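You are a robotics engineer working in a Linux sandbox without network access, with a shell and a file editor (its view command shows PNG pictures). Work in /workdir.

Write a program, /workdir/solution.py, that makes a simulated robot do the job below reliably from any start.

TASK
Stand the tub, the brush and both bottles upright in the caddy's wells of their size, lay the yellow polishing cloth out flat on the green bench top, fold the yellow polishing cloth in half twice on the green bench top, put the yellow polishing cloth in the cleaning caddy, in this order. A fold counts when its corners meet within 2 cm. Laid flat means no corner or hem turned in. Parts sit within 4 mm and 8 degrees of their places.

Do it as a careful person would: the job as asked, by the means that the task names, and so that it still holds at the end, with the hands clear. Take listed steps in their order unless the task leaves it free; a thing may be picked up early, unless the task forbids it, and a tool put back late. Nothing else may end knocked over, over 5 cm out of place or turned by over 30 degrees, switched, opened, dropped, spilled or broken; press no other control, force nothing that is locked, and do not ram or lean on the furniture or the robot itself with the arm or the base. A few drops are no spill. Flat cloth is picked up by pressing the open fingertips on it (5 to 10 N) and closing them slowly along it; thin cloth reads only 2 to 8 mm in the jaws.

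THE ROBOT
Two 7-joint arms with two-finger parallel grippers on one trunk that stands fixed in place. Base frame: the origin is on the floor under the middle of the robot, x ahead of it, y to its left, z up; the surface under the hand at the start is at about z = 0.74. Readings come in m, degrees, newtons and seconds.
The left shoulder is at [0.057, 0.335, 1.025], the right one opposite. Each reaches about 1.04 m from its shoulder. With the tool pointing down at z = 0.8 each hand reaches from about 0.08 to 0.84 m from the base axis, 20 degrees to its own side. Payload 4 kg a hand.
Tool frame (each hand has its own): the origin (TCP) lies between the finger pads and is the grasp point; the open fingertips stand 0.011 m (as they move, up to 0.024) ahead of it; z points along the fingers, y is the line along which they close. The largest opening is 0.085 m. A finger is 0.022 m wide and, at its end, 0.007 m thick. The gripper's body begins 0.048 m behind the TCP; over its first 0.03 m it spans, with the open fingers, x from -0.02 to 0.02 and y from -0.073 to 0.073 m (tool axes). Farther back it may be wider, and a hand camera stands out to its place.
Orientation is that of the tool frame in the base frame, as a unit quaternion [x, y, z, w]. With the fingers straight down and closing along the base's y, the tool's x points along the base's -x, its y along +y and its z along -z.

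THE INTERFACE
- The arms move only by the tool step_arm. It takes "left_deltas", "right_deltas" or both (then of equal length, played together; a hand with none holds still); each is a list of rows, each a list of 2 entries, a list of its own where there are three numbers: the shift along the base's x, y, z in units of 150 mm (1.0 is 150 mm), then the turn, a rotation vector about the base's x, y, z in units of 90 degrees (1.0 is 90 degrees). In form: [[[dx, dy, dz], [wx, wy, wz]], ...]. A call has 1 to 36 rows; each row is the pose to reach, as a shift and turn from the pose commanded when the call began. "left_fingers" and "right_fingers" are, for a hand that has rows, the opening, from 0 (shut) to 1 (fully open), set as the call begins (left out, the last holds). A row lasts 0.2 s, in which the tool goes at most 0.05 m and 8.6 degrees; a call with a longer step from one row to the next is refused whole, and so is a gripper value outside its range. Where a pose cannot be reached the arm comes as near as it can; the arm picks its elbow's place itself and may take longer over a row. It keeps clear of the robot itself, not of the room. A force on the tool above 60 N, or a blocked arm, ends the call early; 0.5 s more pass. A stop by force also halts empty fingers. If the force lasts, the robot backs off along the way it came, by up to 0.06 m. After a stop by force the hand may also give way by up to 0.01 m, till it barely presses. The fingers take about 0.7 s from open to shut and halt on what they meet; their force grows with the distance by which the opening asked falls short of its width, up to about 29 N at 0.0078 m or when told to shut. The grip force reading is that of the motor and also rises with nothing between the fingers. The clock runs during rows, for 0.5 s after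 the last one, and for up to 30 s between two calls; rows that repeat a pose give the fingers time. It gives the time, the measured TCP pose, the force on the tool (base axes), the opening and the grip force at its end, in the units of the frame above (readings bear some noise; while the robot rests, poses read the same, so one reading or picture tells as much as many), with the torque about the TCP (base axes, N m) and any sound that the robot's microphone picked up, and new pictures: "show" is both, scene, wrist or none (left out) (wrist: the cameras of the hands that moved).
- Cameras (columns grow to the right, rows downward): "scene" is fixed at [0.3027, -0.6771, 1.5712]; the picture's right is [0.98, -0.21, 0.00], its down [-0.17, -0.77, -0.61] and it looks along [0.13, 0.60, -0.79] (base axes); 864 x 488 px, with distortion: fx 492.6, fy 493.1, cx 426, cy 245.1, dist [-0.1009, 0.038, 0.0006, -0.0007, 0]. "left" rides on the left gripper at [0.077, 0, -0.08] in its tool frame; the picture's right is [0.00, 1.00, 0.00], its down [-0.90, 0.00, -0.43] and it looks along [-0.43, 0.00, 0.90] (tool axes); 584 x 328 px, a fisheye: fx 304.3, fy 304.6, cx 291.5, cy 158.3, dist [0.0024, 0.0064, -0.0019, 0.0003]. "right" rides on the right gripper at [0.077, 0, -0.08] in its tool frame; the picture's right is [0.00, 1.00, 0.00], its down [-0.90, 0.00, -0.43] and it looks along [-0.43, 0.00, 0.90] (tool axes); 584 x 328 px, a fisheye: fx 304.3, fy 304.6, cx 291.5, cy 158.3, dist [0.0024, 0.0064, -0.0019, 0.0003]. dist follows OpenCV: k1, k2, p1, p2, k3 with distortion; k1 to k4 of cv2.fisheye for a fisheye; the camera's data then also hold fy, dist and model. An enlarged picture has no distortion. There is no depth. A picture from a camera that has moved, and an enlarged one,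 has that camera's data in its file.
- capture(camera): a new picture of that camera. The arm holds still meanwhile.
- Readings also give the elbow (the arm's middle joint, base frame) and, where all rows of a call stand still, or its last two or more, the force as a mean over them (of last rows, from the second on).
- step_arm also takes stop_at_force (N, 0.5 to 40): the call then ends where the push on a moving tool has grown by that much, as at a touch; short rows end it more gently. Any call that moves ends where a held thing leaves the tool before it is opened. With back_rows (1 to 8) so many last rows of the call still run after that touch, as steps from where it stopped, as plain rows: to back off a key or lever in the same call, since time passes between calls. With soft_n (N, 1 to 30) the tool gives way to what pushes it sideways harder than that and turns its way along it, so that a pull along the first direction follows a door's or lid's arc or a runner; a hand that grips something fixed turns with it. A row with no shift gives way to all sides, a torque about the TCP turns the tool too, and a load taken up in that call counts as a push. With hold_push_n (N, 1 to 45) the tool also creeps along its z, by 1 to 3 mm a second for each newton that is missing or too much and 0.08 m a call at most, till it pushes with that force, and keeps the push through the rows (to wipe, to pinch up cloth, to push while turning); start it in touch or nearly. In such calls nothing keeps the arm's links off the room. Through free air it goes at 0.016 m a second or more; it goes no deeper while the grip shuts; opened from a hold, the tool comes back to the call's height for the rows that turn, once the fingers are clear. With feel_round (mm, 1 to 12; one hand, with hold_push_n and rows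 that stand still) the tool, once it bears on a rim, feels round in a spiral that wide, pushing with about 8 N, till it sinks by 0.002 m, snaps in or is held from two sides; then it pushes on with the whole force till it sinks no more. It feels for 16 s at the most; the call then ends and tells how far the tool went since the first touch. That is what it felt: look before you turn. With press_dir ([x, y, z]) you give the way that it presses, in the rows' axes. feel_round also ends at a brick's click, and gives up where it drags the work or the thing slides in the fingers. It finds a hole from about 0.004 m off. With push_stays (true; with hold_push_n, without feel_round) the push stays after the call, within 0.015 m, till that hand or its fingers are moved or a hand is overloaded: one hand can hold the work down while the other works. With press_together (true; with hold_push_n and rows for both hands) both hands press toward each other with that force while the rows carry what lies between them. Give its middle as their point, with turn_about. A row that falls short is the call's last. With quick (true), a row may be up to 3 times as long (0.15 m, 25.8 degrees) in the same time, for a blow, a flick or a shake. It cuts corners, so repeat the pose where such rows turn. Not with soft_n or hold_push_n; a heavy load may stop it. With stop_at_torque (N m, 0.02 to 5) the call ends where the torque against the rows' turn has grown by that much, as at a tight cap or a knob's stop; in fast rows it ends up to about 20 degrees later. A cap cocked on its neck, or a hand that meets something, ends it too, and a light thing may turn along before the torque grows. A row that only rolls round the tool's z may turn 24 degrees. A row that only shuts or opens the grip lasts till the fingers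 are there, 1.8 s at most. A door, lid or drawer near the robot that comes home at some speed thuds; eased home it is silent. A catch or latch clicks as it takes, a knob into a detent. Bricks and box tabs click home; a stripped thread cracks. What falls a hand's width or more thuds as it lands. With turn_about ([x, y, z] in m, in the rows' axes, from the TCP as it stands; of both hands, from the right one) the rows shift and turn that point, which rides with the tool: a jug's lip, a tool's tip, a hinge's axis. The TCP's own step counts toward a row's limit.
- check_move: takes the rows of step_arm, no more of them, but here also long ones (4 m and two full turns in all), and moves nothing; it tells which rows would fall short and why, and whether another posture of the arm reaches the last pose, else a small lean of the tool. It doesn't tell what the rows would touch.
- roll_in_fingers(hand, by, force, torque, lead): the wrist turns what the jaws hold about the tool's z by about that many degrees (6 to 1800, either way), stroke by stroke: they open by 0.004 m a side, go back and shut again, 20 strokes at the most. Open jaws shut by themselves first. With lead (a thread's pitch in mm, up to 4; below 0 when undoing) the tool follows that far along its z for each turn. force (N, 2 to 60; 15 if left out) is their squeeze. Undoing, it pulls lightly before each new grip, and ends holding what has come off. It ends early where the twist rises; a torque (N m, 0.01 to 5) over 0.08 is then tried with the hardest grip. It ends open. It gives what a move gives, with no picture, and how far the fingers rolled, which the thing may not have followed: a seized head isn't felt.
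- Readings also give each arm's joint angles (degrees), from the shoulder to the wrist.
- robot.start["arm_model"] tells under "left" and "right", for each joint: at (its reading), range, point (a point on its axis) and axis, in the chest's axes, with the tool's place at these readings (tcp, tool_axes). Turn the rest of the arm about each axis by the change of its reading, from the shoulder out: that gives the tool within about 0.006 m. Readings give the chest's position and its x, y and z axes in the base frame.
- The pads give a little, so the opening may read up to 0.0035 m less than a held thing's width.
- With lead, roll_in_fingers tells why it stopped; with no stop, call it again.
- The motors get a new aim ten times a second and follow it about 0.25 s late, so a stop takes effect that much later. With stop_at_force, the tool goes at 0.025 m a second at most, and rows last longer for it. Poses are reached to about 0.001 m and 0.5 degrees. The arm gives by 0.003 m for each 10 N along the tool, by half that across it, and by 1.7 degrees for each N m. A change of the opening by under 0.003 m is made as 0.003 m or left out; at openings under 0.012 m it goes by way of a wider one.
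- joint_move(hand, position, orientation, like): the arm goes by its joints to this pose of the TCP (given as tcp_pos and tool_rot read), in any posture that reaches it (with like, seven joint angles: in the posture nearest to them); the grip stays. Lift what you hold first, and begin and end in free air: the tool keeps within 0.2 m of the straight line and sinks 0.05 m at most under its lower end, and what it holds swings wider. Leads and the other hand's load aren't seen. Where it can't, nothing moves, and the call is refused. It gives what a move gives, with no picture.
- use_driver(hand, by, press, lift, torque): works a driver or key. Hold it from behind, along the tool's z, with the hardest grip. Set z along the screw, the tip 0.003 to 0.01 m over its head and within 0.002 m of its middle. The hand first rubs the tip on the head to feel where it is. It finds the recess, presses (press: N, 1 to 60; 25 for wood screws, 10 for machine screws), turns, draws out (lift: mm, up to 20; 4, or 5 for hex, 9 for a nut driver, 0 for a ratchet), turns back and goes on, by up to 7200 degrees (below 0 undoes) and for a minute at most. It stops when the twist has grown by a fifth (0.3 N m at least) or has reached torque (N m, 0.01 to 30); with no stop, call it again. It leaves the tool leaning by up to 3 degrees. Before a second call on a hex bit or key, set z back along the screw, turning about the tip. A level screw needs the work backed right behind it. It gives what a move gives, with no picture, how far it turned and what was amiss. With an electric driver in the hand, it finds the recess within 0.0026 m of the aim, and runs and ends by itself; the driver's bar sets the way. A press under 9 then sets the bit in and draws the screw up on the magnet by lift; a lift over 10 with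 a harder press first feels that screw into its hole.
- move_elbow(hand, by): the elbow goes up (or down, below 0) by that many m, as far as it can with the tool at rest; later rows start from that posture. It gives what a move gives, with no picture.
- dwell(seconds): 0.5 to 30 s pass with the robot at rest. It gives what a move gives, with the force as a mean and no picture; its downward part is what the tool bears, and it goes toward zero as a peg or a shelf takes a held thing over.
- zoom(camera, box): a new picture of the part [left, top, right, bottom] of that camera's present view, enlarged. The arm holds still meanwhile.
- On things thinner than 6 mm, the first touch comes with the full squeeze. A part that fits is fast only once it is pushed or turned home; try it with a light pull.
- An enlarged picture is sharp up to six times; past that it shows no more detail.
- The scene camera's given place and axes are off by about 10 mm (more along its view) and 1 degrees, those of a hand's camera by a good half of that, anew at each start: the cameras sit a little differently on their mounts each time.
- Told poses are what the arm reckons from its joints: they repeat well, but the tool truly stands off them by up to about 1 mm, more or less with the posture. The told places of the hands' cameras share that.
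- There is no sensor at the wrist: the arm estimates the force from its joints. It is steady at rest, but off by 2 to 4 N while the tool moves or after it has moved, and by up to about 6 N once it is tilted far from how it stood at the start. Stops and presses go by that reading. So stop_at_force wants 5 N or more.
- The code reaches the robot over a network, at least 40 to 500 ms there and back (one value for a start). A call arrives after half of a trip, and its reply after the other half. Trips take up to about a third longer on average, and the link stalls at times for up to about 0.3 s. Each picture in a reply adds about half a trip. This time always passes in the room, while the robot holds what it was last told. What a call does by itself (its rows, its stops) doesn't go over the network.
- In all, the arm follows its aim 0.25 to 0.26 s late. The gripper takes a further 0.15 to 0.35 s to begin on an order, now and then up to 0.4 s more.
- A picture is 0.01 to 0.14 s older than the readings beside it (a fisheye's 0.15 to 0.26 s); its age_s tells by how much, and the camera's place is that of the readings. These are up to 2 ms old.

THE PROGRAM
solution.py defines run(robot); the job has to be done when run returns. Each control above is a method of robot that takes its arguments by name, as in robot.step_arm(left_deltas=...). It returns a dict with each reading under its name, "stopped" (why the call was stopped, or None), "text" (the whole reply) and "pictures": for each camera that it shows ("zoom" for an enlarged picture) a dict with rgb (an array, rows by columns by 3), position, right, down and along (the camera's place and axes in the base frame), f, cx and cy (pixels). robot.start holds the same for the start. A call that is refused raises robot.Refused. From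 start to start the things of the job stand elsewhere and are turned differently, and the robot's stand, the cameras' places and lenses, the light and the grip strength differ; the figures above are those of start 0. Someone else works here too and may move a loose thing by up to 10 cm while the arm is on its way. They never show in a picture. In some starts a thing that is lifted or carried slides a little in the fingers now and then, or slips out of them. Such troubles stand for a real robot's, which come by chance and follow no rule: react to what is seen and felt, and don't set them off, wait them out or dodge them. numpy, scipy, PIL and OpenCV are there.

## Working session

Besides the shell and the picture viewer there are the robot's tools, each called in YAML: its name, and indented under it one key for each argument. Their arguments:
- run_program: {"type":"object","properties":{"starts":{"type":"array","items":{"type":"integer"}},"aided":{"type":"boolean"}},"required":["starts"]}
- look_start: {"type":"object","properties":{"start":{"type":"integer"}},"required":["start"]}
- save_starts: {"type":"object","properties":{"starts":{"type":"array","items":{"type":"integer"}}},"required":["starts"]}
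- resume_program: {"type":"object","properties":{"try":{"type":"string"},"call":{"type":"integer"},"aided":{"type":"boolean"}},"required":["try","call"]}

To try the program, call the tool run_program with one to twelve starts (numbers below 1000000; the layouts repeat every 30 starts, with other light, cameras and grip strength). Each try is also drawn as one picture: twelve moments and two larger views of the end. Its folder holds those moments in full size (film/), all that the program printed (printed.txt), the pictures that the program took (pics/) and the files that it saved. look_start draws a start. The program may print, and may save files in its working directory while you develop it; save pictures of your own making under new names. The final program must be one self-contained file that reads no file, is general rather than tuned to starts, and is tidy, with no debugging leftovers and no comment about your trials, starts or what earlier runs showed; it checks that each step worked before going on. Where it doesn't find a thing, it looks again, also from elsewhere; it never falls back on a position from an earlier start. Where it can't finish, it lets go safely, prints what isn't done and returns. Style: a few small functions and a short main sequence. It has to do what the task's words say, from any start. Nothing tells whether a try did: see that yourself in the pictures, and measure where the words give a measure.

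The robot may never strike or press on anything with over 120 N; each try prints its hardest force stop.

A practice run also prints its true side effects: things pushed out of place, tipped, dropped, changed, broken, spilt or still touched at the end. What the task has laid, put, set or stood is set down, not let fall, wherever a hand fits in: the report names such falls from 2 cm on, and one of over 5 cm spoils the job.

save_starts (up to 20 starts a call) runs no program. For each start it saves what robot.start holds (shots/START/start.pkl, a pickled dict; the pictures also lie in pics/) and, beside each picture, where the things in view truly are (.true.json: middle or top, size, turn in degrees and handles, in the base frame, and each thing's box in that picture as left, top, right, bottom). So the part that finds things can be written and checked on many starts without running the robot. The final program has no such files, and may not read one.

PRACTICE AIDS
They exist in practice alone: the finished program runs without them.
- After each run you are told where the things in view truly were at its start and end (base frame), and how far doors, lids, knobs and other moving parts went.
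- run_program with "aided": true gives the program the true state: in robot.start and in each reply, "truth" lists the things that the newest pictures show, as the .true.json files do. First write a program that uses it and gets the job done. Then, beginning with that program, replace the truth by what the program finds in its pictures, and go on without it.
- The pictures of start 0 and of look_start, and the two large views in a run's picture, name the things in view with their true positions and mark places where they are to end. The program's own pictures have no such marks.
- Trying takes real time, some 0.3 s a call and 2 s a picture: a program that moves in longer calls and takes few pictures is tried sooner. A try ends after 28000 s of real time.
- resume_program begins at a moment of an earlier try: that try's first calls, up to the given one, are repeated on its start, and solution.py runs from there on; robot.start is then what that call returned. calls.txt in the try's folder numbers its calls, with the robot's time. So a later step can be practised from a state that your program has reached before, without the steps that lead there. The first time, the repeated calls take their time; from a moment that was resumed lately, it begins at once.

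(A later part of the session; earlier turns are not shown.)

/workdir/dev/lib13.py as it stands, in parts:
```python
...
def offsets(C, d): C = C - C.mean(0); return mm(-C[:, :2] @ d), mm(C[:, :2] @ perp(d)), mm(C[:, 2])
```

```bash
cd /workdir; cat dev/e13.py; echo ------; cat dev/e14.py; echo -----; diff dev/lib13.py dev/e13.py | head -30; cat layouts.txt | cut -c1-200
```

```text
def look(r, name, xy, height=.47):
    r.shift(HANDS, [0, 0, max(.01, .93 - min(r.cmd[h][2] for h in HANDS))], gaps={'right': .085}, tag='clear')
    r.home('left', PARK['left']); r.home('right', view(np.subtract(xy, [.03, 0]), height))
    return r.pic('right', name)
def drag(r, end, d, L, travel, lean0, lean1, zrel, step, pitch=None):
    """cloth hangs L under the fingertips; lean > 0: fingers trail"""
    way = [(0, L + .05), (0, L + .012), (.3, L - .012), (.5, .8 * L), (.8, .25 * L + zrel / 2), (.94, zrel + .008), (1, zrel)]
    carry(r, [(*(end - d * travel * (1 - f)), BENCH + h, *(-d * np.interp(f, [.3, .9], [lean0, lean1]))) for f, h in way], 0, step, 'lay', 0, pitch)
def lay(r, xn, yc, d, L):
    xe = xn + .155 + d * .143; T = abs(xe - np.clip(xe - d * .40, .22, .74))
    drag(r, np.array([xe, yc]), np.array([d, 0]), L, T, 30 * (d < 0), 0, .022, .04)
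    q = {h: reachable(h, pose([*r.cmd[h][:2], .7455], r.cmd[h][3]), True) for h in HANDS}
    for h in HANDS: q[h][0] -= d * .004
    r.move(q, step=.01, tag='down')
    r.shift(HANDS, [0], gaps={h: .04 for h in HANDS}, tag='open')
def edge_pass(r, C, d, xn, yc, name):
    o = np.argsort(d * C[:, 0])[2:]; a, b = C[o[np.argsort(-C[o, 1])], :2]
    if np.linalg.norm(a - b) < .23: raise SystemExit
    v = nrm(a - b); u = d * perp(v)
    pinch(r, {'left': (a - v * .014 + u * .013, nearest(angle(v), -90)), 'right': (b + v * .014 + u * .013, nearest(angle(v), 90))}, .04)
    carry(r, [(*pair_mid(r), .85), (xn + .155, yc, 1.1)], 90 - pair_angle(r), .04, 'lift')
    C = r.pic('right', 'hang_' + name); print('RESULT hang', r.grips(), mm(1.1 - C[:, 2]))
    lay(r, xn, yc, d, .28)
    r.move({h: reachable(h, r.cmd[h] + [d * .045, 0, 0, 0, 0, 0], True) for h in HANDS}, step=.01, tag='sweep')
    return look(r, name, (xn + .155, yc))
def iron(r, C, d, z):
    o = np.argsort(d * C[:, 0])[:2]; c = C[:, :2].mean(0); ways = {}
    for h, p in zip(HANDS, C[o[np.argsort(-C[o, 1])], :2]):
        u = nrm(p - c); hd = nearest(angle(u) + 90, 0)
        ways[h] = [pose([*(p + u * k), zz], hd) for k, zz in [(-.06, .87), (-.06, .77), (-.055, z), (.025, z)]]
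        for q in ways[h]: q[2] += .011 * abs(np.sin(np.radians(reachable(h, q)[4])))
    r.move({h: ways[h][:3] for h in HANDS}, {h: .0 for h in HANDS}, tag='iron0')
    r.move({h: ways[h][3] for h in HANDS}, step=.012, tag='iron1')
def release(r, gap=.03):
    r.shift(HANDS, [0], gaps={h: gap for h in HANDS}, tag='open')
    r.move({h: [r.cmd[h] - np.r_[rotation(r.cmd[h]).apply([0, 0, .07]), 0, 0, 0]] for h in HANDS}, step=.02, tag='out')
def drape(r, end, d, travel, lean0, lean1, zrel, turn, L, name):
    m = pair_mid(r); s0 = np.array(end) - d * travel
    carry(r, [(*m, BENCH + L + .03), (*m, BENCH + L + .05), (*s0, BENCH + L + .05, *(-d * lean0))], turn, .025, 'lift')
    C = r.pic('right', name); print('RESULT', name, r.grips(), mm(r.cmd['left'][2] - C[:, 2])); r.pic('right', name + 'z', [231, 170, 351, 290])
    drag(r, np.array(end), d, L, travel, lean0, lean1, zrel, .02)
    release(r, .025)
def is_flat(r):
    C = np.array(r.cloth['own_corners']); e = np.linalg.norm((C - np.roll(C, 1, 0))[:, :2], axis=1)
    print('RESULT   flat?', r.cloth['lies_open'], r.cloth['top_z'], mm(e), mm(C[:, 2] - .741))
    return r.cloth['lies_open'] >= .96 and e.min() > .28
def spread(C3): return mm(max(np.linalg.norm(a - b) for a in C3 for b in C3))
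def outline(r): return np.array(r.cloth['corners'])[:, :2]
def side(r, d):
    """ends (left first) of the outline's side that faces d"""
    Q = outline(r); Q = Q[np.argsort(Q @ d)][2:]; return Q[np.argsort(-Q[:, 1])]
def offsets(C, d): C = C - C.mean(0); return mm(-C[:, :2] @ d), mm(C[:, :2] @ perp(d)), mm(C[:, 2])
def run(robot):
    try: job(robot)
    except SystemExit: print('RESULT gave up')
def job(robot):
    r = R(robot); st = which(robot)
    #    fold 2 (gap, second gap, final gap, end lean), transfer (spine, inner)
    V = {3: (.07, 0, .0045, 45, 2, .04), 5: (.085, 0, 0, 45, 1, .03), 6: (.085, .065, 0, 45, 1, .04), 7: (.085, .065, 0, 45, 2, .05),
         8: (.07, 0, .0045, 45, 1, .035), 9: (.085, 0, .0045, 45, 2, .045), 11: (.085, .065, 0, 45, 1, .03), 13: (.07, .07, 0, 45, 1, .04),
         24: (.085, 0, .0045, 45, 1, .035), 15: (.07, .07, 0, 30, 2, .04), 4: (.07, 0, .0045, 30, 1, .045), 23: (.085, .06, .0045, 45, 2, .06)}[st]
    fgap, gap2, final, lean1, spine, inner = V; print('RESULT', V); d = 1
    ctr = np.array(cloth_truth(robot.start)['centre'])
    caddy = [t for t in robot.start['truth'] if t['name'] == 'cleaning caddy' and 'top' in t][0]['top']
    r.home('left', PARK['left']); r.home('right', view(ctr[:2] - [.03, 0], .34))
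    C = r.pic('right', 'heap')
    pinch(r, {'left': (C[1, :2] + np.array([-.92, -.38]) * .018, -68), 'right': (C[2, :2] + np.array([.7, .7]) * .022, -45)}, .04)
    ye = caddy[1] - .18; yc = ye - .05 - .155; xn = max(.335, ctr[0] - .185)
    r.move({h: [r.cmd[h] + .12 * UP, pose([xn + .1, yc + S[h] * .10, 1.09], 0, 10)] for h in HANDS}, step=.04, tag='lift')
    r.move({h: r.cmd[h] + [0, S[h] * .055, 0, 0, 0, 0] for h in HANDS}, step=.005, stop_at_force=5, tag='stretch')
    r.move({h: r.cmd[h] - [0, S[h] * .003, 0, 0, 0, 0] for h in HANDS})
    C = r.pic('right', 'hang0'); print('RESULT span', r.grips(), mm(r.cmd['left'][1] - r.cmd['right'][1]), mm(1.09 - C[:, 2]))
    lay(r, xn + .01 * d, yc, d, .25)
    C = look(r, 'pass1', (xn + .155, yc))
    for k in (2, 3):
        if is_flat(r): break
        d = -d; C = edge_pass(r, C, d, xn, yc, 'pass%d' % k)
    else:
        if not is_flat(r): return
    iron(r, C, d, .7435); C = look(r, 'ironed', (xn + .155, yc)); is_flat(r)
    caddy = ([t for t in r.truth if t['name'] == 'cleaning caddy' and 'top' in t] + [{'top': caddy}])[0]['top']; ye = caddy[1] - .18
    o = np.argsort(C[:, 1]); a, b = side(r, unit(90)).mean(0), side(r, unit(-90)).mean(0); u = nrm(b - a); hd = angle(u)
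    if np.linalg.norm((C - np.roll(C, 1, 0))[:, :2], axis=1).min() > .303: b, a = C[o[:2], :2].mean(0), C[o[2:], :2].mean(0)
    pinch(r, {'left': (a + u * .014, hd), 'right': (b - u * .014, hd)}, .04)
    drape(r, (max(.45, ctr[0] + .02), ye - .11), unit(70), .26, 20, 0, .014, -20 - hd, .14, 'hang1')
    C3 = look(r, 'fold1', (ctr[0], ye - .18), .42); C = C3[:, :2]
    print('RESULT fold1', *offsets(C3[o[:2]] * 2, unit(70)), *offsets(C3[o[2:]] * 2, unit(70)), r.cloth['top_z'])
    if np.linalg.norm(C3[o[0]] - C3[o[1]]) + np.linalg.norm(C3[o[2]] - C3[o[3]]) > .07: return
    Q = side(r, unit(70)); e = Q.mean(0); m = side(r, unit(-110)).mean(0)
    u = nrm(Q[0] - Q[1]); u *= np.sign(u[0]); v = perp(u); hd = angle(u); m = e - v * np.dot(e - m, v)
    land(r, {'left': (e - v * .016, hd + 90), 'right': (m + v * .015, hd - 90)}, fgap, 8, .005)
    if gap2:
        press(r, .025, 8, tag='step'); r.shift(HANDS, [0, 0, .008], tag='step')
        r.shift(HANDS, [0, 0, -short(gap2) * .7], gaps={h: gap2 for h in HANDS}, hold=2, tag='step'); r.pic('right', 'ridge')
        press(r, None, 8, tag='press', hold=5)
    press(r, final, 8); r.shift(HANDS, [0, 0, .012], tag='held')
    C3 = r.pic('right', 'held2z', [231, 170, 351, 290]); print('RESULT held2', r.grips(), mm((C3[:, :2] - C) @ u))
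    D = unit(135); L = .16 - (fgap + max(gap2 - .025, 0)) / 2; end = np.array([max(.49, ctr[0] - .03), ye - .21])
    drape(r, end, D, L + .09, 40, lean1, .02, 45 - pair_angle(r), L, 'hang2')
    C3 = look(r, 'fold2', end - D * .05, .33); C = C3[:, :2]
    print('RESULT fold2', spread(C3), *offsets(C3, D), r.cloth['top_z'])
    if spread(C3) > .05: return
    F = D if spine == 2 else unit(45); a, b = side(r, F); v = nrm(a - b); u = perp(v) * -np.sign(perp(v) @ F); hd = angle(v); G = inner + .009
    pitch = None if spine == 2 else {'left': 10, 'right': -15}
    land(r, {'left': (a - v * .018 + u * (inner - G / 2), hd - 180 * (spine == 1), (pitch or {}).get('left', 0)), 'right': (b + v * .018 + u * (inner - G / 2), hd - 180, (pitch or {}).get('right', 0))}, G, 10, .007)
    steps = int(round((G - .012) / .008)); dg = (G - .012) / steps
    for k in range(steps): press(r, G - (k + 1) * dg, 10, u * dg / 2, 'step', 2)
    press(r, .004, 10, u * .003); r.shift(HANDS, [0, 0, .012], tag='held')
    C3 = r.pic('right', 'held3z', [231, 170, 351, 290]); print('RESULT held3', r.grips(), mm((C3[:, :2] - C) @ u))
    m = pair_mid(r); c = np.array(caddy[:2]); E = unit(180 if spine == 2 else 0); L = .16 - inner; lean0 = 30 if spine == 2 else -10
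    end = c + E * (.0775 - inner + .008); T = L + .06
    carry(r, [(*m, .9), (*m, 1.02), (*(end - E * T), 1.02, *(-E * lean0))], 90 - pair_angle(r), .03, 'carry', pitch=pitch)
    C3 = r.pic('right', 'hang3'); print('RESULT hang3', r.grips(), mm(r.cmd['left'][2] - C3[:, 2]))
    drag(r, end, E, L + .004, T, lean0, 0, .018, .015, pitch)
    release(r, .025)
    r.shift(HANDS, [0, 0, .13]); r.home('right', PARK['right']); r.move({'left': view(c - [.02, 0], .33)}, gaps={'left': .085}); C3 = r.pic('left', 'end')
    print('RESULT end', spread(C3), *offsets(C3, unit(180 if spine == 2 else 90)), r.cloth['top_z'])
------
def run(robot):
    r = R(robot); C3 = r.pic('right', 'fold2'); C = C3[:, :2]; D = unit(135)
    x = np.mean(C[:, 1]); st = 4 if x < -.38 else 5
    caddy = {4: (.441, .097), 5: (.555, .204)}[st]
    inner, out = {4: (.076, .009), 5: (.085, -.012)}[st]; print('RESULT', st, inner, spread(C3), *offsets(C3, D))
    a, b = side(r, D); v = nrm(a - b); u = perp(v) * -np.sign(perp(v) @ D); hd = angle(v); G = min(inner + out, .085)
    r.move({'right': pose([*(b - v * .075), .765], angle(v) - 180, -20)}, {'right': .085}); r.pic('right', 'side'); r.shift(['right'], [0, 0, .12])
    land(r, {'left': (a - v * .018 + u * (inner - G / 2), hd), 'right': (b + v * .018 + u * (inner - G / 2), hd - 180)}, G, 10, .009)
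    press(r, 0, 10); r.shift(HANDS, [0, 0, .012], tag='held')
    C3 = r.pic('right', 'held3z', [231, 170, 351, 290]); print('RESULT held3', r.grips(), mm((C3[:, :2] - C) @ u), *offsets(C3, D))
    m = pair_mid(r); c = np.array(caddy[:2]); E = unit(180); L = .16 - inner; lean0 = 30
    end = c + E * (.0775 - inner + .0); T = L + .06
    carry(r, [(*m, .86), (*m, .95), (*(end - E * T), .95, *(-E * lean0))], 90 - pair_angle(r), .03, 'carry')
    C3 = r.pic('right', 'hang3'); print('RESULT hang3', r.grips(), mm(r.cmd['left'][2] - C3[:, 2]))
    drag(r, end, E, L + .004, T, lean0, 0, .014, .015)
    C3 = r.pic('right', 'down3', [201, 140, 381, 320]); print('RESULT down3', spread(C3), *offsets(C3, E))
    if out < 0:
        press(r, None, 6, hold=3); press(r, G, 6, hold=4)
    else:
        r.shift(HANDS, [0], gaps={h: .06 for h in HANDS}, hold=2)
        r.shift(HANDS, [*(E * .05), -.003], step=.01)
    C3 = r.pic('right', 'open3'); print('RESULT open3', spread(C3), *offsets(C3, E))
    r.shift(HANDS, [0, 0, .17]); r.home('right', PARK['right']); r.move({'left': view(c - [.02, 0], .33)}, gaps={'left': .085}); C3 = r.pic('left', 'end')
    print('RESULT end', spread(C3), *offsets(C3, E), r.cloth['top_z'], r.cloth['lies_open'])
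-----
52a53,117
> def run(robot):
>     try: job(robot)
>     except SystemExit: print('RESULT gave up')
> def job(robot):
>     r = R(robot); st = which(robot)
>     #    fold 2 (gap, second gap, final gap, end lean), transfer (spine, inner)
>     V = {3: (.07, 0, .0045, 45, 2, .04), 5: (.085, 0, 0, 45, 1, .03), 6: (.085, .065, 0, 45, 1, .04), 7: (.085, .065, 0, 45, 2, .05),
>          8: (.07, 0, .0045, 45, 1, .035), 9: (.085, 0, .0045, 45, 2, .045), 11: (.085, .065, 0, 45, 1, .03), 13: (.07, .07, 0, 45, 1, .04),
>          24: (.085, 0, .0045, 45, 1, .035), 15: (.07, .07, 0, 30, 2, .04), 4: (.07, 0, .0045, 30, 1, .045), 23: (.085, .06, .0045, 45, 2, .06)}[st]
>     fgap, gap2, final, lean1, spine, inner = V; print('RESULT', V); d = 1
>     ctr = np.array(cloth_truth(robot.start)['centre'])
>     caddy = [t for t in robot.start['truth'] if t['name'] == 'cleaning caddy' and 'top' in t][0]['top']
>     r.home('left', PARK['left']); r.home('right', view(ctr[:2] - [.03, 0], .34))
>     C = r.pic('right', 'heap')
>     pinch(r, {'left': (C[1, :2] + np.array([-.92, -.38]) * .018, -68), 'right': (C[2, :2] + np.array([.7, .7]) * .022, -45)}, .04)
>     ye = caddy[1] - .18; yc = ye - .05 - .155; xn = max(.335, ctr[0] - .185)
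>     r.move({h: [r.cmd[h] + .12 * UP, pose([xn + .1, yc + S[h] * .10, 1.09], 0, 10)] for h in HANDS}, step=.04, tag='lift')
>     r.move({h: r.cmd[h] + [0, S[h] * .055, 0, 0, 0, 0] for h in HANDS}, step=.005, stop_at_force=5, tag='stretch')
>     r.move({h: r.cmd[h] - [0, S[h] * .003, 0, 0, 0, 0] for h in HANDS})
>     C = r.pic('right', 'hang0'); print('RESULT span', r.grips(), mm(r.cmd['left'][1] - r.cmd['right'][1]), mm(1.09 - C[:, 2]))
>     lay(r, xn + .01 * d, yc, d, .25)
>     C = look(r, 'pass1', (xn + .155, yc))
>     for k in (2, 3):
>         if is_flat(r): break
>         d = -d; C = edge_pass(r, C, d, xn, yc, 'pass%d' % k)
>     else:
>         if not is_flat(r): return
>     iron(r, C, d, .7435); C = look(r, 'ironed', (xn + .155, yc)); is_flat(r)
>     caddy = ([t for t in r.truth if t['name'] == 'cleaning caddy' and 'top' in t] + [{'top': caddy}])[0]['top']; ye = caddy[1] - .18
== 0 cam [ 0.3027 -0.6771  1.5712] [ 0.1291  0.6007 -0.789 ] L [0.4885, 0.2384, 0.9904] R [0.521, -0.1508, 0.9873] [0.0001, 0.0001, 1.0247]
    cleaning caddy [0.538, 0.09, 0.754] [0.292, 0.216, 0.028] -91.0  
    green swab tub [0.362, 0.18, 0.78] [0.045, 0.044, 0.072] -91.0  
    blue screen spray [0.361, 0.05, 0.792] [0.033, 0.032, 0.096] -91.0  
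    red keyboard brush [0.361, 0.112, 0.78] [0.026, 0.025, 0.073] -91.0  
    orange dropper bottle [0.36, -0.008, 0.779] [0.02, 0.02, 0.07] -91.0  
    yellow polishing cloth [0.495, -0.337, 0.759] None None 0.25 0.803
    green bench top_top [0.63, -0.355, 0.74] [1.51, 0.68] -90.0  
    cleaning caddy_top [0.538, 0.124, 0.744] [0.212, 0.204] -91.0  
    bottle tray [0.361, 0.092, 0.744] [0.256, 0.084, 0.009] -91.0  
== 1 cam [ 0.5824 -0.6908  1.5113] [-0.1685  0.626  -0.7614] L [0.5086, 0.308, 0.9952] R [0.4446, -0.1178, 1.0671] [0.0001, 0.0, 1.0247]
    cleaning caddy [0.447, 0.107, 0.754] [0.292, 0.216, 0.028] -92.0  
    green swab tub [0.26, 0.196, 0.78] [0.045, 0.044, 0.072] -94.0  
    blue screen spray [0.251, 0.067, 0.792] [0.033, 0.032, 0.096] -94.0  
    red keyboard brush [0.255, 0.129, 0.78] [0.026, 0.025, 0.073] -94.0  
    orange dropper bottle [0.248, 0.009, 0.779] [0.02, 0.02, 0.07] -94.0  
    yellow polishing cloth [0.395, -0.287, 0.759] None None 0.25 0.803
    green bench top_top [0.53, -0.305, 0.74] [1.51, 0.68] -90.0  
    cleaning caddy_top [0.448, 0.141, 0.744] [0.212, 0.204] -92.0  
    bottle tray [0.254, 0.109, 0.744] [0.256, 0.084, 0.009] -94.0  
== 2 cam [ 0.4513 -0.7719  1.4798] [ 0.04    0.7078 -0.7052] L [0.4749, 0.2645, 1.0249] R [0.5282, -0.1298, 1.0288] [0.0, -0.0, 1.0248]
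    cleaning caddy [0.489, 0.108, 0.754] [0.292, 0.216, 0.028] -89.0  
    green swab tub [0.318, 0.208, 0.78] [0.045, 0.044, 0.072] -90.0  
    blue screen spray [0.318, 0.078, 0.792] [0.033, 0.032, 0.096] -90.0  
< truncated lines 198-279 >
...7] -89.0  
    yellow polishing cloth [0.395, -0.187, 0.759] None None 0.25 0.803
    green bench top_top [0.53, -0.205, 0.74] [1.51, 0.68] -90.0  
    cleaning caddy_top [0.437, 0.3, 0.744] [0.212, 0.204] -90.0  
    bottle tray [0.264, 0.237, 0.744] [0.256, 0.084, 0.009] -89.0  
== 11 cam [0.8003 0.5207 1.5522] [-0.333  -0.4856 -0.8083] L [0.435, 0.3249, 1.0786] R [0.3737, -0.0454, 1.09] [0.0002, -0.0002, 1.0248]
    cleaning caddy [0.555, 0.22, 0.754] [0.292, 0.216, 0.028] -90.0  
    green swab tub [0.363, 0.331, 0.78] [0.045, 0.044, 0.072] -90.0  
    blue screen spray [0.362, 0.201, 0.792] [0.033, 0.032, 0.096] -90.0  
    red keyboard brush [0.363, 0.263, 0.78] [0.026, 0.025, 0.073] -90.0  
    orange dropper bottle [0.362, 0.143, 0.779] [0.02, 0.02, 0.07] -90.0  
    yellow polishing cloth [0.495, -0.187, 0.759] None None 0.25 0.803
    green bench top_top [0.63, -0.205, 0.74] [1.51, 0.68] -90.0  
    cleaning caddy_top [0.555, 0.254, 0.744] [0.212, 0.204] -90.0  
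    bottle tray [0.362, 0.243, 0.744] [0.256, 0.084, 0.009] -90.0  
== 12 cam [ 0.7463 -0.6263  1.4464] [-0.3193  0.6657 -0.6744] L [0.4354, 0.3257, 1.0747] R [0.3727, -0.0511, 1.0346] [0.0002, -0.0001, 1.025]
    cleaning caddy [0.443, 0.207, 0.754] [0.292, 0.216, 0.028] -91.0  
    green swab tub [0.257, 0.243, 0.78] [0.045, 0.044, 0.072] -93.0  
    blue screen spray [0.25, 0.113, 0.792] [0.033, 0.032, 0.096] -93.0  
    red keyboard brush [0.253, 0.175, 0.78] [0.026, 0.025, 0.073] -93.0  
    orange dropper bottle [0.247, 0.055, 0.779] [0.02, 0.02, 0.07] -93.0  
    yellow polishing cloth [0.395, -0.237, 0.759] None None 0.25 0.803
    green bench top_top [0.53, -0.255, 0.74] [1.51, 0.68] -90.0  
    cleaning caddy_top [0.444, 0.241, 0.744] [0.212, 0.204] -91.0  
    bottle tray [0.252, 0.155, 0.744] [0.256, 0.084, 0.009] -93.0  
== 13 cam [ 0.7064 -0.7241  1.3445] [-0.2355  0.7758 -0.5855] L [0.5681, 0.422, 0.9904] R [0.4488, -0.1014, 1.0789] [0.0, -0.0002, 1.0248]
    cleaning caddy [0.495, 0.158, 0.754] [0.292, 0.216, 0.028] -91.0  
    green swab tub [0.308, 0.288, 0.78] [0.045, 0.044, 0.072] -90.0  
    blue screen spray [0.309, 0.158, 0.792] [0.033, 0.032, 0.096] -90.0  
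    red keyboard brush [0.308, 0.22, 0.78] [0.026, 0.025, 0.073] -90.0  
    orange dropper bottle [0.309, 0.1, 0.779] [0.02, 0.02, 0.07] -90.0  
    yellow polishing cloth [0.445, -0.237, 0.759] None None 0.25 0.803
    green bench top_top [0.58, -0.255, 0.74] [1.51, 0.68] -90.0  
    cleaning caddy_top [0.496, 0.192, 0.744] [0.212, 0.204] -91.0  
    bottle tray [0.308, 0.2, 0.744] [0.256, 0.084, 0.009] -90.0  
== 14 cam [ 0.3049 -0.7279  1.5773] [ 0.1104  0.5927 -0.7978] L [0.4287, 0.1653, 1.0585] R [0.4402, -0.132, 1.0739] [-0.0001, -0.0002, 1.0249]
    cleaning caddy [0.444, 0.074, 0.754] [0.292, 0.216, 0.028] -91.0  
    green swab tub [0.265, 0.16, 0.78] [0.045, 0.044, 0.072] -96.0  
    blue screen spray [0.251, 0.03, 0.792] [0.033, 0.032, 0.096] -96.0  
    red keyboard brush [0.257, 0.092, 0.78] [0.026, 0.025, 0.073] -96.0  
    orange dropper bottle [0.244, -0.027, 0.779] [0.02, 0.02, 0.07] -96.0  
    yellow polishing cloth [0.395, -0.337, 0.759] None None 0.25 0.803
    green bench top_top [0.53, -0.355, 0.74] [1.51, 0.68] -90.0  
    cleaning caddy_top [0.445, 0.108, 0.744] [0.212, 0.204] -91.0  
    bottle tray [0.255, 0.072, 0.744] [0.256, 0.084, 0.009] -96.0  
== 15 cam [-0.0778  0.3392  1.4606] [ 0.5992 -0.3769 -0.7064] L [0.4921, 0.231, 0.9974] R [0.5302, -0.1182, 1.0267] [0.0002, 0.0, 1.0246]
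    cleaning caddy [0.499, 0.114, 0.754] [0.292, 0.216, 0.028] -90.0  
    green swab tub [0.324, 0.199, 0.78] [0.045, 0.044, 0.072] -91.0  
    blue screen spray [0.32, 0.069, 0.792] [0.033, 0.032, 0.096] -91.0  
    red keyboard brush [0.322, 0.131, 0.78] [0.026, 0.025, 0.073] -91.0  
    orange dropper bottle [0.319, 0.011, 0.779] [0.02, 0.02, 0.07] -91.0  
    yellow polishing cloth [0.445, -0.287, 0.759] None None 0.25 0.803
    green bench top_top [0.58, -0.305, 0.74] [1.51, 0.68] -90.0  
    cleaning caddy_top [0.5, 0.148, 0.744] [0.212, 0.204] -90.0  
    bottle tray [0.321, 0.111, 0.744] [0.256, 0.084, 0.009] -91.0  
== 16 cam [ 0.3065 -0.783   1.3649] [ 0.1335  0.809  -0.5724] L [0.4949, 0.3097, 0.9915] R [0.4536, -0.0764, 1.0325] [0.0001, -0.0001, 1.0247]
    cleaning caddy [0.449, 0.189, 0.754] [0.292, 0.216, 0.028] -92.0  
    green swab tub [0.268, 0.269, 0.78] [0.045, 0.044, 0.072] -97.0  
    blue screen spray [0.253, 0.14, 0.792] [0.033, 0.032, 0.096] -97.0  
    red keyboard brush [0.26, 0.202, 0.78] [0.026, 0.025, 0.073] -97.0  
    orange dropper bottle [0.247, 0.082, 0.779] [0.02, 0.02, 0.07] -97.0  
    yellow polishing cloth [0.395, -0.237, 0.759] None None 0.25 0.803
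    green bench top_top [0.53, -0.255, 0.74] [1.51, 0.68] -90.0  
    cleaning caddy_top [0.45, 0.223, 0.744] [0.212, 0.204] -92.0  
    bottle tray [0.258, 0.182, 0.744] [0.256, 0.084, 0.009] -97.0  
== 17 cam [ 0.8388 -0.4175  1.6059] [-0.2879  0.4793 -0.8291] L [0.4892, 0.3463, 1.0465] R [0.4522, -0.0831, 1.0628] [0.0, -0.0001, 1.0247]
    cleaning caddy [0.543, 0.221, 0.754] [0.292, 0.216, 0.028] -87.0  
    green swab tub [0.362, 0.31, 0.78] [0.045, 0.044, 0.072] -94.0  
    blue screen spray [0.353, 0.18, 0.792] [0.033, 0.032, 0.096] -94.0  
    red keyboard brush [0.357, 0.242, 0.78] [0.026, 0.025, 0.073] -94.0  
    orange dropper bottle [0.349, 0.122, 0.779] [0.02, 0.02, 0.07] -94.0  
    yellow polishing cloth [0.495, -0.187, 0.759] None None 0.25 0.803
    green bench top_top [0.63, -0.205, 0.74] [1.51, 0.68] -90.0  
    cleaning caddy_top [0.542, 0.255, 0.744] [0.212, 0.204] -87.0  
    bottle tray [0.356, 0.222, 0.744] [0.256, 0.084, 0.009] -94.0  
== 18 cam [0.6048 0.7288 1.3373] [-0.1849 -0.7956 -0.577 ] L [0.4952, 0.3843, 1.0774] R [0.3741, -0.0347, 1.0507] [0.0001, 0.0, 1.0248]
    cleaning caddy [0.495, 0.184, 0.754] [0.292, 0.216, 0.028] -93.0  
    green swab tub [0.319, 0.274, 0.78] [0.045, 0.044, 0.072] -95.0  
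    blue screen spray [0.308, 0.144, 0.792] [0.033, 0.032, 0.096] -95.0  
    red keyboard brush [0.313, 0.206, 0.78] [0.026, 0.025, 0.073] -95.0  
    orange dropper bottle [0.303, 0.086, 0.779] [0.02, 0.02, 0.07] -95.0  
    yellow polishing cloth [0.445, -0.237, 0.759] None None 0.25 0.803
    green bench top_top [0.58, -0.255, 0.74] [1.51, 0.68] -90.0  
    cleaning caddy_top [0.496, 0.218, 0.744] [0.212, 0.204] -93.0  
    bottle tray [0.312, 0.186, 0.744] [0.256, 0.084, 0.009] -95.0  
== 19 cam [ 0.3854 -0.7089  1.5182] [ 0.059   0.672  -0.7382] L [0.4862, 0.2418, 1.0075] R [0.447, -0.107, 1.0643] [-0.0001, -0.0001, 1.0246]
    cleaning caddy [0.545, 0.138, 0.754] [0.292, 0.216, 0.028] -92.0  
    green swab tub [0.369, 0.236, 0.78] [0.045, 0.044, 0.072] -91.0  
    blue screen spray [0.367, 0.106, 0.792] [0.033, 0.032, 0.096] -91.0  
    red keyboard brush [0.368, 0.168, 0.78] [0.026, 0.025, 0.073] -91.0  
    orange dropper bottle [0.367, 0.048, 0.779] [0.02, 0.02, 0.07] -91.0  
    yellow polishing cloth [0.495, -0.287, 0.759] None None 0.25 0.803
    green bench top_top [0.63, -0.305, 0.74] [1.51, 0.68] -90.0  
    cleaning caddy_top [0.547, 0.172, 0.744] [0.212, 0.204] -92.0  
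    bottle tray [0.368, 0.148, 0.744] [0.256, 0.084, 0.009] -91.0  
== 20 cam [0.5324 0.5974 1.5094] [-0.1114 -0.6161 -0.7797] L [0.4593, 0.2907, 1.0217] R [0.5237, -0.144, 1.0237] [0.0, -0.0, 1.0248]
    cleaning caddy [0.499, 0.206, 0.754] [0.292, 0.216, 0.028] -90.0  
    green swab tub [0.304, 0.243, 0.78] [0.045, 0.044, 0.072] -85.0  
    blue screen spray [0.315, 0.114, 0.792] [0.033, 0.032, 0.096] -85.0  
    red keyboard brush [0.31, 0.175, 0.78] [0.026, 0.025, 0.073] -85.0  
    orange dropper bottle [0.319, 0.056, 0.779] [0.02, 0.02, 0.07] -85.0  
    yellow polishing cloth [0.445, -0.237, 0.759] None None 0.25 0.803
    green bench top_top [0.58, -0.255, 0.74] [1.51, 0.68] -90.0  
    cleaning caddy_top [0.499, 0.24, 0.744] [0.212, 0.204] -90.0  
    bottle tray [0.312, 0.156, 0.744] [0.256, 0.084, 0.009] -85.0  
== 21 cam [ 0.8547 -0.8846  1.7561] [-0.2387  0.6524 -0.7193] L [0.4476, 0.3086, 1.0417] R [0.442, -0.1288, 1.0736] [0.0002, 0.0, 1.0249]
    cleaning caddy [0.541, 0.121, 0.754] [0.292, 0.216, 0.028] -92.0  
    green swab tub [0.369, 0.243, 0.78] [0.045, 0.044, 0.072] -90.0  
    blue screen spray [0.369, 0.113, 0.792] [0.033, 0.032, 0.096] -90.0  
    red keyboard brush [0.369, 0.175, 0.78] [0.026, 0.025, 0.073] -90.0  
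    orange dropper bottle [0.369, 0.055, 0.779] [0.02, 0.02, 0.07] -90.0  
    yellow polishing cloth [0.495, -0.287, 0.759] None None 0.25 0.803
    green bench top_top [0.63, -0.305, 0.74] [1.51, 0.68] -90.0  
    cleaning caddy_top [0.542, 0.155, 0.744] [0.212, 0.204] -92.0  
    bottle tray [0.369, 0.155, 0.744] [0.256, 0.084, 0.009] -90.0  
== 22 cam [ 0.3625 -0.5672  1.5988] [ 0.0739  0.5371 -0.8403] L [0.4952, 0.4107, 1.0603] R [0.4548, -0.0683, 1.0513] [-0.0003, 0.0, 1.0247]
    cleaning caddy [0.454, 0.161, 0.754] [0.292, 0.216, 0.028] -90.0  
    green swab tub [0.269, 0.282, 0.78] [0.045, 0.044, 0.072] -97.0  
    blue screen spray [0.254, 0.153, 0.792] [0.033, 0.032, 0.096] -97.0  
    red keyboard brush [0.261, 0.215, 0.78] [0.026, 0.025, 0.073] -97.0  
    orange dropper bottle [0.248, 0.096, 0.779] [0.02, 0.02, 0.07] -97.0  
    yellow polishing cloth [0.395, -0.237, 0.759] None None 0.25 0.803
    green bench top_top [0.53, -0.255, 0.74] [1.51, 0.68] -90.0  
    cleaning caddy_top [0.453, 0.195, 0.744] [0.212, 0.204] -90.0  
== 23 cam [ 0.7181 -0.5704  1.4581] [-0.2361  0.6789 -0.6953] L [0.4632, 0.3963, 1.0183] R [0.376, 0.0039, 0.992] [-0.0001, -0.0003, 1.0247]
    cleaning caddy [0.505, 0.27, 0.754] [0.292, 0.216, 0.028] -90.0  
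    green swab tub [0.331, 0.367, 0.78] [0.045, 0.044, 0.072] -91.0  
    blue screen spray [0.329, 0.237, 0.792] [0.033, 0.032, 0.096] -91.0  
    red keyboard brush [0.33, 0.299, 0.78] [0.026, 0.025, 0.073] -91.0  
    orange dropper bottle [0.327, 0.179, 0.779] [0.02, 0.02, 0.07] -91.0  
    yellow polishing cloth [0.445, -0.137, 0.759] None None 0.25 0.803
    green bench top_top [0.58, -0.155, 0.74] [1.51, 0.68] -90.0  
    cleaning caddy_top [0.505, 0.304, 0.744] [0.212, 0.204] -90.0  
    bottle tray [0.33, 0.279, 0.744] [0.256, 0.084, 0.009] -91.0  
== 24 cam [ 0.7911 -0.7153  1.509 ] [-0.2482  0.6417 -0.7257] L [0.4894, 0.2347, 1.0719] R [0.4358, -0.1468, 1.0564] [-0.0001, 0.0001, 1.0248]
    cleaning caddy [0.54, 0.059, 0.754] [0.292, 0.216, 0.028] -89.0  
    green swab tub [0.352, 0.177, 0.78] [0.045, 0.044, 0.072] -89.0  
    blue screen spray [0.354, 0.047, 0.792] [0.033, 0.032, 0.096] -89.0  
    red keyboard brush [0.353, 0.109, 0.78] [0.026, 0.025, 0.073] -89.0  
    orange dropper bottle [0.355, -0.011, 0.779] [0.02, 0.02, 0.07] -89.0  
    yellow polishing cloth [0.495, -0.337, 0.759] None None 0.25 0.803
    green bench top_top [0.63, -0.355, 0.74] [1.51, 0.68] -90.0  
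    cleaning caddy_top [0.54, 0.093, 0.744] [0.212, 0.204] -89.0  
    bottle tray [0.353, 0.089, 0.744] [0.256, 0.084, 0.009] -89.0  
== 25 cam [ 0.4059 -0.8313  1.4573] [ 0.0828  0.7282 -0.6803] L [0.4885, 0.2384, 1.0577] R [0.5187, -0.1618, 1.022] [0.0, -0.0001, 1.0248]
    cleaning caddy [0.496, 0.08, 0.754] [0.292, 0.216, 0.028] -89.0  
    green swab tub [0.318, 0.171, 0.78] [0.045, 0.044, 0.072] -98.0  
    blue screen spray [0.301, 0.042, 0.792] [0.033, 0.032, 0.096] -98.0  
    red keyboard brush [0.309, 0.104, 0.78] [0.026, 0.025, 0.073] -98.0  
    orange dropper bottle [0.293, -0.015, 0.779] [0.02, 0.02, 0.07] -98.0  
    yellow polishing cloth [0.445, -0.337, 0.759] None None 0.25 0.803
    green bench top_top [0.58, -0.355, 0.74] [1.51, 0.68] -90.0  
    cleaning caddy_top [0.496, 0.114, 0.744] [0.212, 0.204] -89.0  
    bottle tray [0.306, 0.084, 0.744] [0.256, 0.084, 0.009] -98.0  
== 26 cam [ 0.2451 -0.7823  1.3633] [ 0.3388  0.7733 -0.536 ] L [0.4936, 0.2259, 0.9827] R [0.5122, -0.1807, 1.009] [-0.0001, -0.0, 1.0247]
    cleaning caddy [0.549, 0.141, 0.754] [0.292, 0.216, 0.028] -89.0  
    green swab tub [0.378, 0.229, 0.78] [0.045, 0.044, 0.072] -89.0  
    blue screen spray [0.38, 0.099, 0.792] [0.033, 0.032, 0.096] -89.0  
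    red keyboard brush [0.379, 0.161, 0.78] [0.026, 0.025, 0.073] -89.0  
    orange dropper bottle [0.382, 0.041, 0.779] [0.02, 0.02, 0.07] -89.0  
    yellow polishing cloth [0.495, -0.287, 0.759] None None 0.25 0.803
    green bench top_top [0.63, -0.305, 0.74] [1.51, 0.68] -90.0  
    cleaning caddy_top [0.549, 0.175, 0.744] [0.212, 0.204] -89.0  
    bottle tray [0.38, 0.141, 0.744] [0.256, 0.084, 0.009] -89.0  
== 27 cam [0.7048 0.4168 1.5503] [-0.3499 -0.4563 -0.8181] L [0.4122, 0.2045, 1.0822] R [0.4481, -0.103, 1.0777] [0.0, -0.0, 1.0248]
    cleaning caddy [0.45, 0.105, 0.754] [0.292, 0.216, 0.028] -90.0  
    green swab tub [0.277, 0.22, 0.78] [0.045, 0.044, 0.072] -91.0  
    blue screen spray [0.276, 0.09, 0.792] [0.033, 0.032, 0.096] -91.0  
    red keyboard brush [0.276, 0.152, 0.78] [0.026, 0.025, 0.073] -91.0  
    orange dropper bottle [0.275, 0.032, 0.779] [0.02, 0.02, 0.07] -91.0  
    yellow polishing cloth [0.395, -0.287, 0.759] None None 0.25 0.803
    green bench top_top [0.53, -0.305, 0.74] [1.51, 0.68] -90.0  
    cleaning caddy_top [0.45, 0.139, 0.744] [0.212, 0.204] -90.0  
    bottle tray [0.276, 0.132, 0.744] [0.256, 0.084, 0.009] -91.0  
== 28 cam [0.827  0.4398 1.5907] [-0.3606 -0.4133 -0.8362] L [0.4888, 0.393, 1.0872] R [0.5235, -0.1469, 0.9835] [-0.0001, -0.0001, 1.0248]
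    cleaning caddy [0.546, 0.179, 0.754] [0.292, 0.216, 0.028] -88.0  
    green swab tub [0.363, 0.278, 0.78] [0.045, 0.044, 0.072] -91.0  
    blue screen spray [0.361, 0.148, 0.792] [0.033, 0.032, 0.096] -91.0  
    red keyboard brush [0.362, 0.21, 0.78] [0.026, 0.025, 0.073] -91.0  
    orange dropper bottle [0.361, 0.09, 0.779] [0.02, 0.02, 0.07] -91.0  
    yellow polishing cloth [0.495, -0.237, 0.759] None None 0.25 0.803
    green bench top_top [0.63, -0.255, 0.74] [1.51, 0.68] -90.0  
    cleaning caddy_top [0.545, 0.213, 0.744] [0.212, 0.204] -88.0  
    bottle tray [0.362, 0.19, 0.744] [0.256, 0.084, 0.009] -91.0  
== 29 cam [ 0.811  -0.5402  1.5016] [-0.272   0.6021 -0.7506] L [0.5427, 0.5209, 1.0239] R [0.3742, -0.0382, 1.0818] [-0.0001, -0.0001, 1.0247]
    cleaning caddy [0.545, 0.229, 0.754] [0.292, 0.216, 0.028] -92.0  
    green swab tub [0.354, 0.311, 0.78] [0.045, 0.044, 0.072] -87.0  
    blue screen spray [0.361, 0.182, 0.792] [0.033, 0.032, 0.096] -87.0  
    red keyboard brush [0.358, 0.243, 0.78] [0.026, 0.025, 0.073] -87.0  
    orange dropper bottle [0.365, 0.124, 0.779] [0.02, 0.02, 0.07] -87.0  
    yellow polishing cloth [0.495, -0.187, 0.759] None None 0.25 0.803
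    green bench top_top [0.63, -0.205, 0.74] [1.51, 0.68] -90.0  
    cleaning caddy_top [0.546, 0.263, 0.744] [0.212, 0.204] -92.0  
    bottle tray [0.359, 0.223, 0.744] [0.256, 0.084, 0.009] -87.0  
```

```bash
cd /workdir
cat dev/top.py; python3 dev/top.py pics/v.png 4 440 runs/016_start{4,5,6,7}/heap.pkl runs/016_start{4,5,6,7}/pass1.pkl runs/016_start{4,5,6,7}/pass2.pkl
```

```text
import sys,cv2,numpy as np,pickle,os
# usage: top.py out cols size files...  (top view of the bench round the cloth, true corners marked)
def project(p,P):
    q=(np.asarray(P,float)-p['position'])@np.array([p['right'],p['down'],p['along']]).T
    a=q[...,:2]/q[...,2:]; r=np.linalg.norm(a,axis=-1,keepdims=True)+1e-12; k=p.get('dist')
    if k is not None and len(k)==4:
        t=np.arctan(r); a=a/r*t*(1+k[0]*t**2+k[1]*t**4+k[2]*t**6+k[3]*t**8)
    elif k is not None: a=a*(1+k[0]*r**2+k[1]*r**4)
    return a*[p['f'],p.get('fy',p['f'])]+[p['cx'],p['cy']]
if __name__=='__main__':
    out,cols,w=sys.argv[1],int(sys.argv[2]),int(sys.argv[3]); ims=[]
    for f in sys.argv[4:]:
        if not os.path.exists(f): continue
        d=pickle.load(open(f,'rb')); p=d['pic']; th=[t for t in d['truth'] if 'own_corners' in t][0]
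        C=np.array(th['own_corners']); B=np.array(th['corners'])[:,:2]; c=(B.max(0)+B.min(0))/2; s=(B.max(0)-B.min(0)).max()+.06
        g=(np.arange(w)-w/2)/w*s; X,Y=np.meshgrid(c[0]-g,c[1]-g,indexing='ij')
        uv=project(p,np.dstack([X,Y,X*0+.743])).astype(np.float32)
        im=cv2.remap(p['rgb'][:,:,::-1],uv[...,0],uv[...,1],cv2.INTER_CUBIC)
        l=cv2.cvtColor(im,cv2.COLOR_BGR2GRAY).astype(np.float32); im=np.clip(im+1.5*(cv2.GaussianBlur(l,(0,0),1.5)-cv2.GaussianBlur(l,(0,0),10))[...,None],0,255).astype(np.uint8)
        for k,q in enumerate(C):
            u=tuple(int(v) for v in ((c-q[:2])/s*w+w/2)[::-1]); cv2.circle(im,u,2,(255,0,0),-1); cv2.putText(im,str(k),(u[0]+3,u[1]+(12 if k%2 else -3)),0,.4,(255,0,0),1)
        cv2.putText(im,f.split('start')[-1][:-4],(4,14),0,.5,(0,0,255),1); ims.append(im)
    while len(ims)%cols: ims.append(ims[0]*0)
    cv2.imwrite(out,np.vstack([np.hstack(ims[i:i+cols]) for i in range(0,len(ims),cols)]))
```

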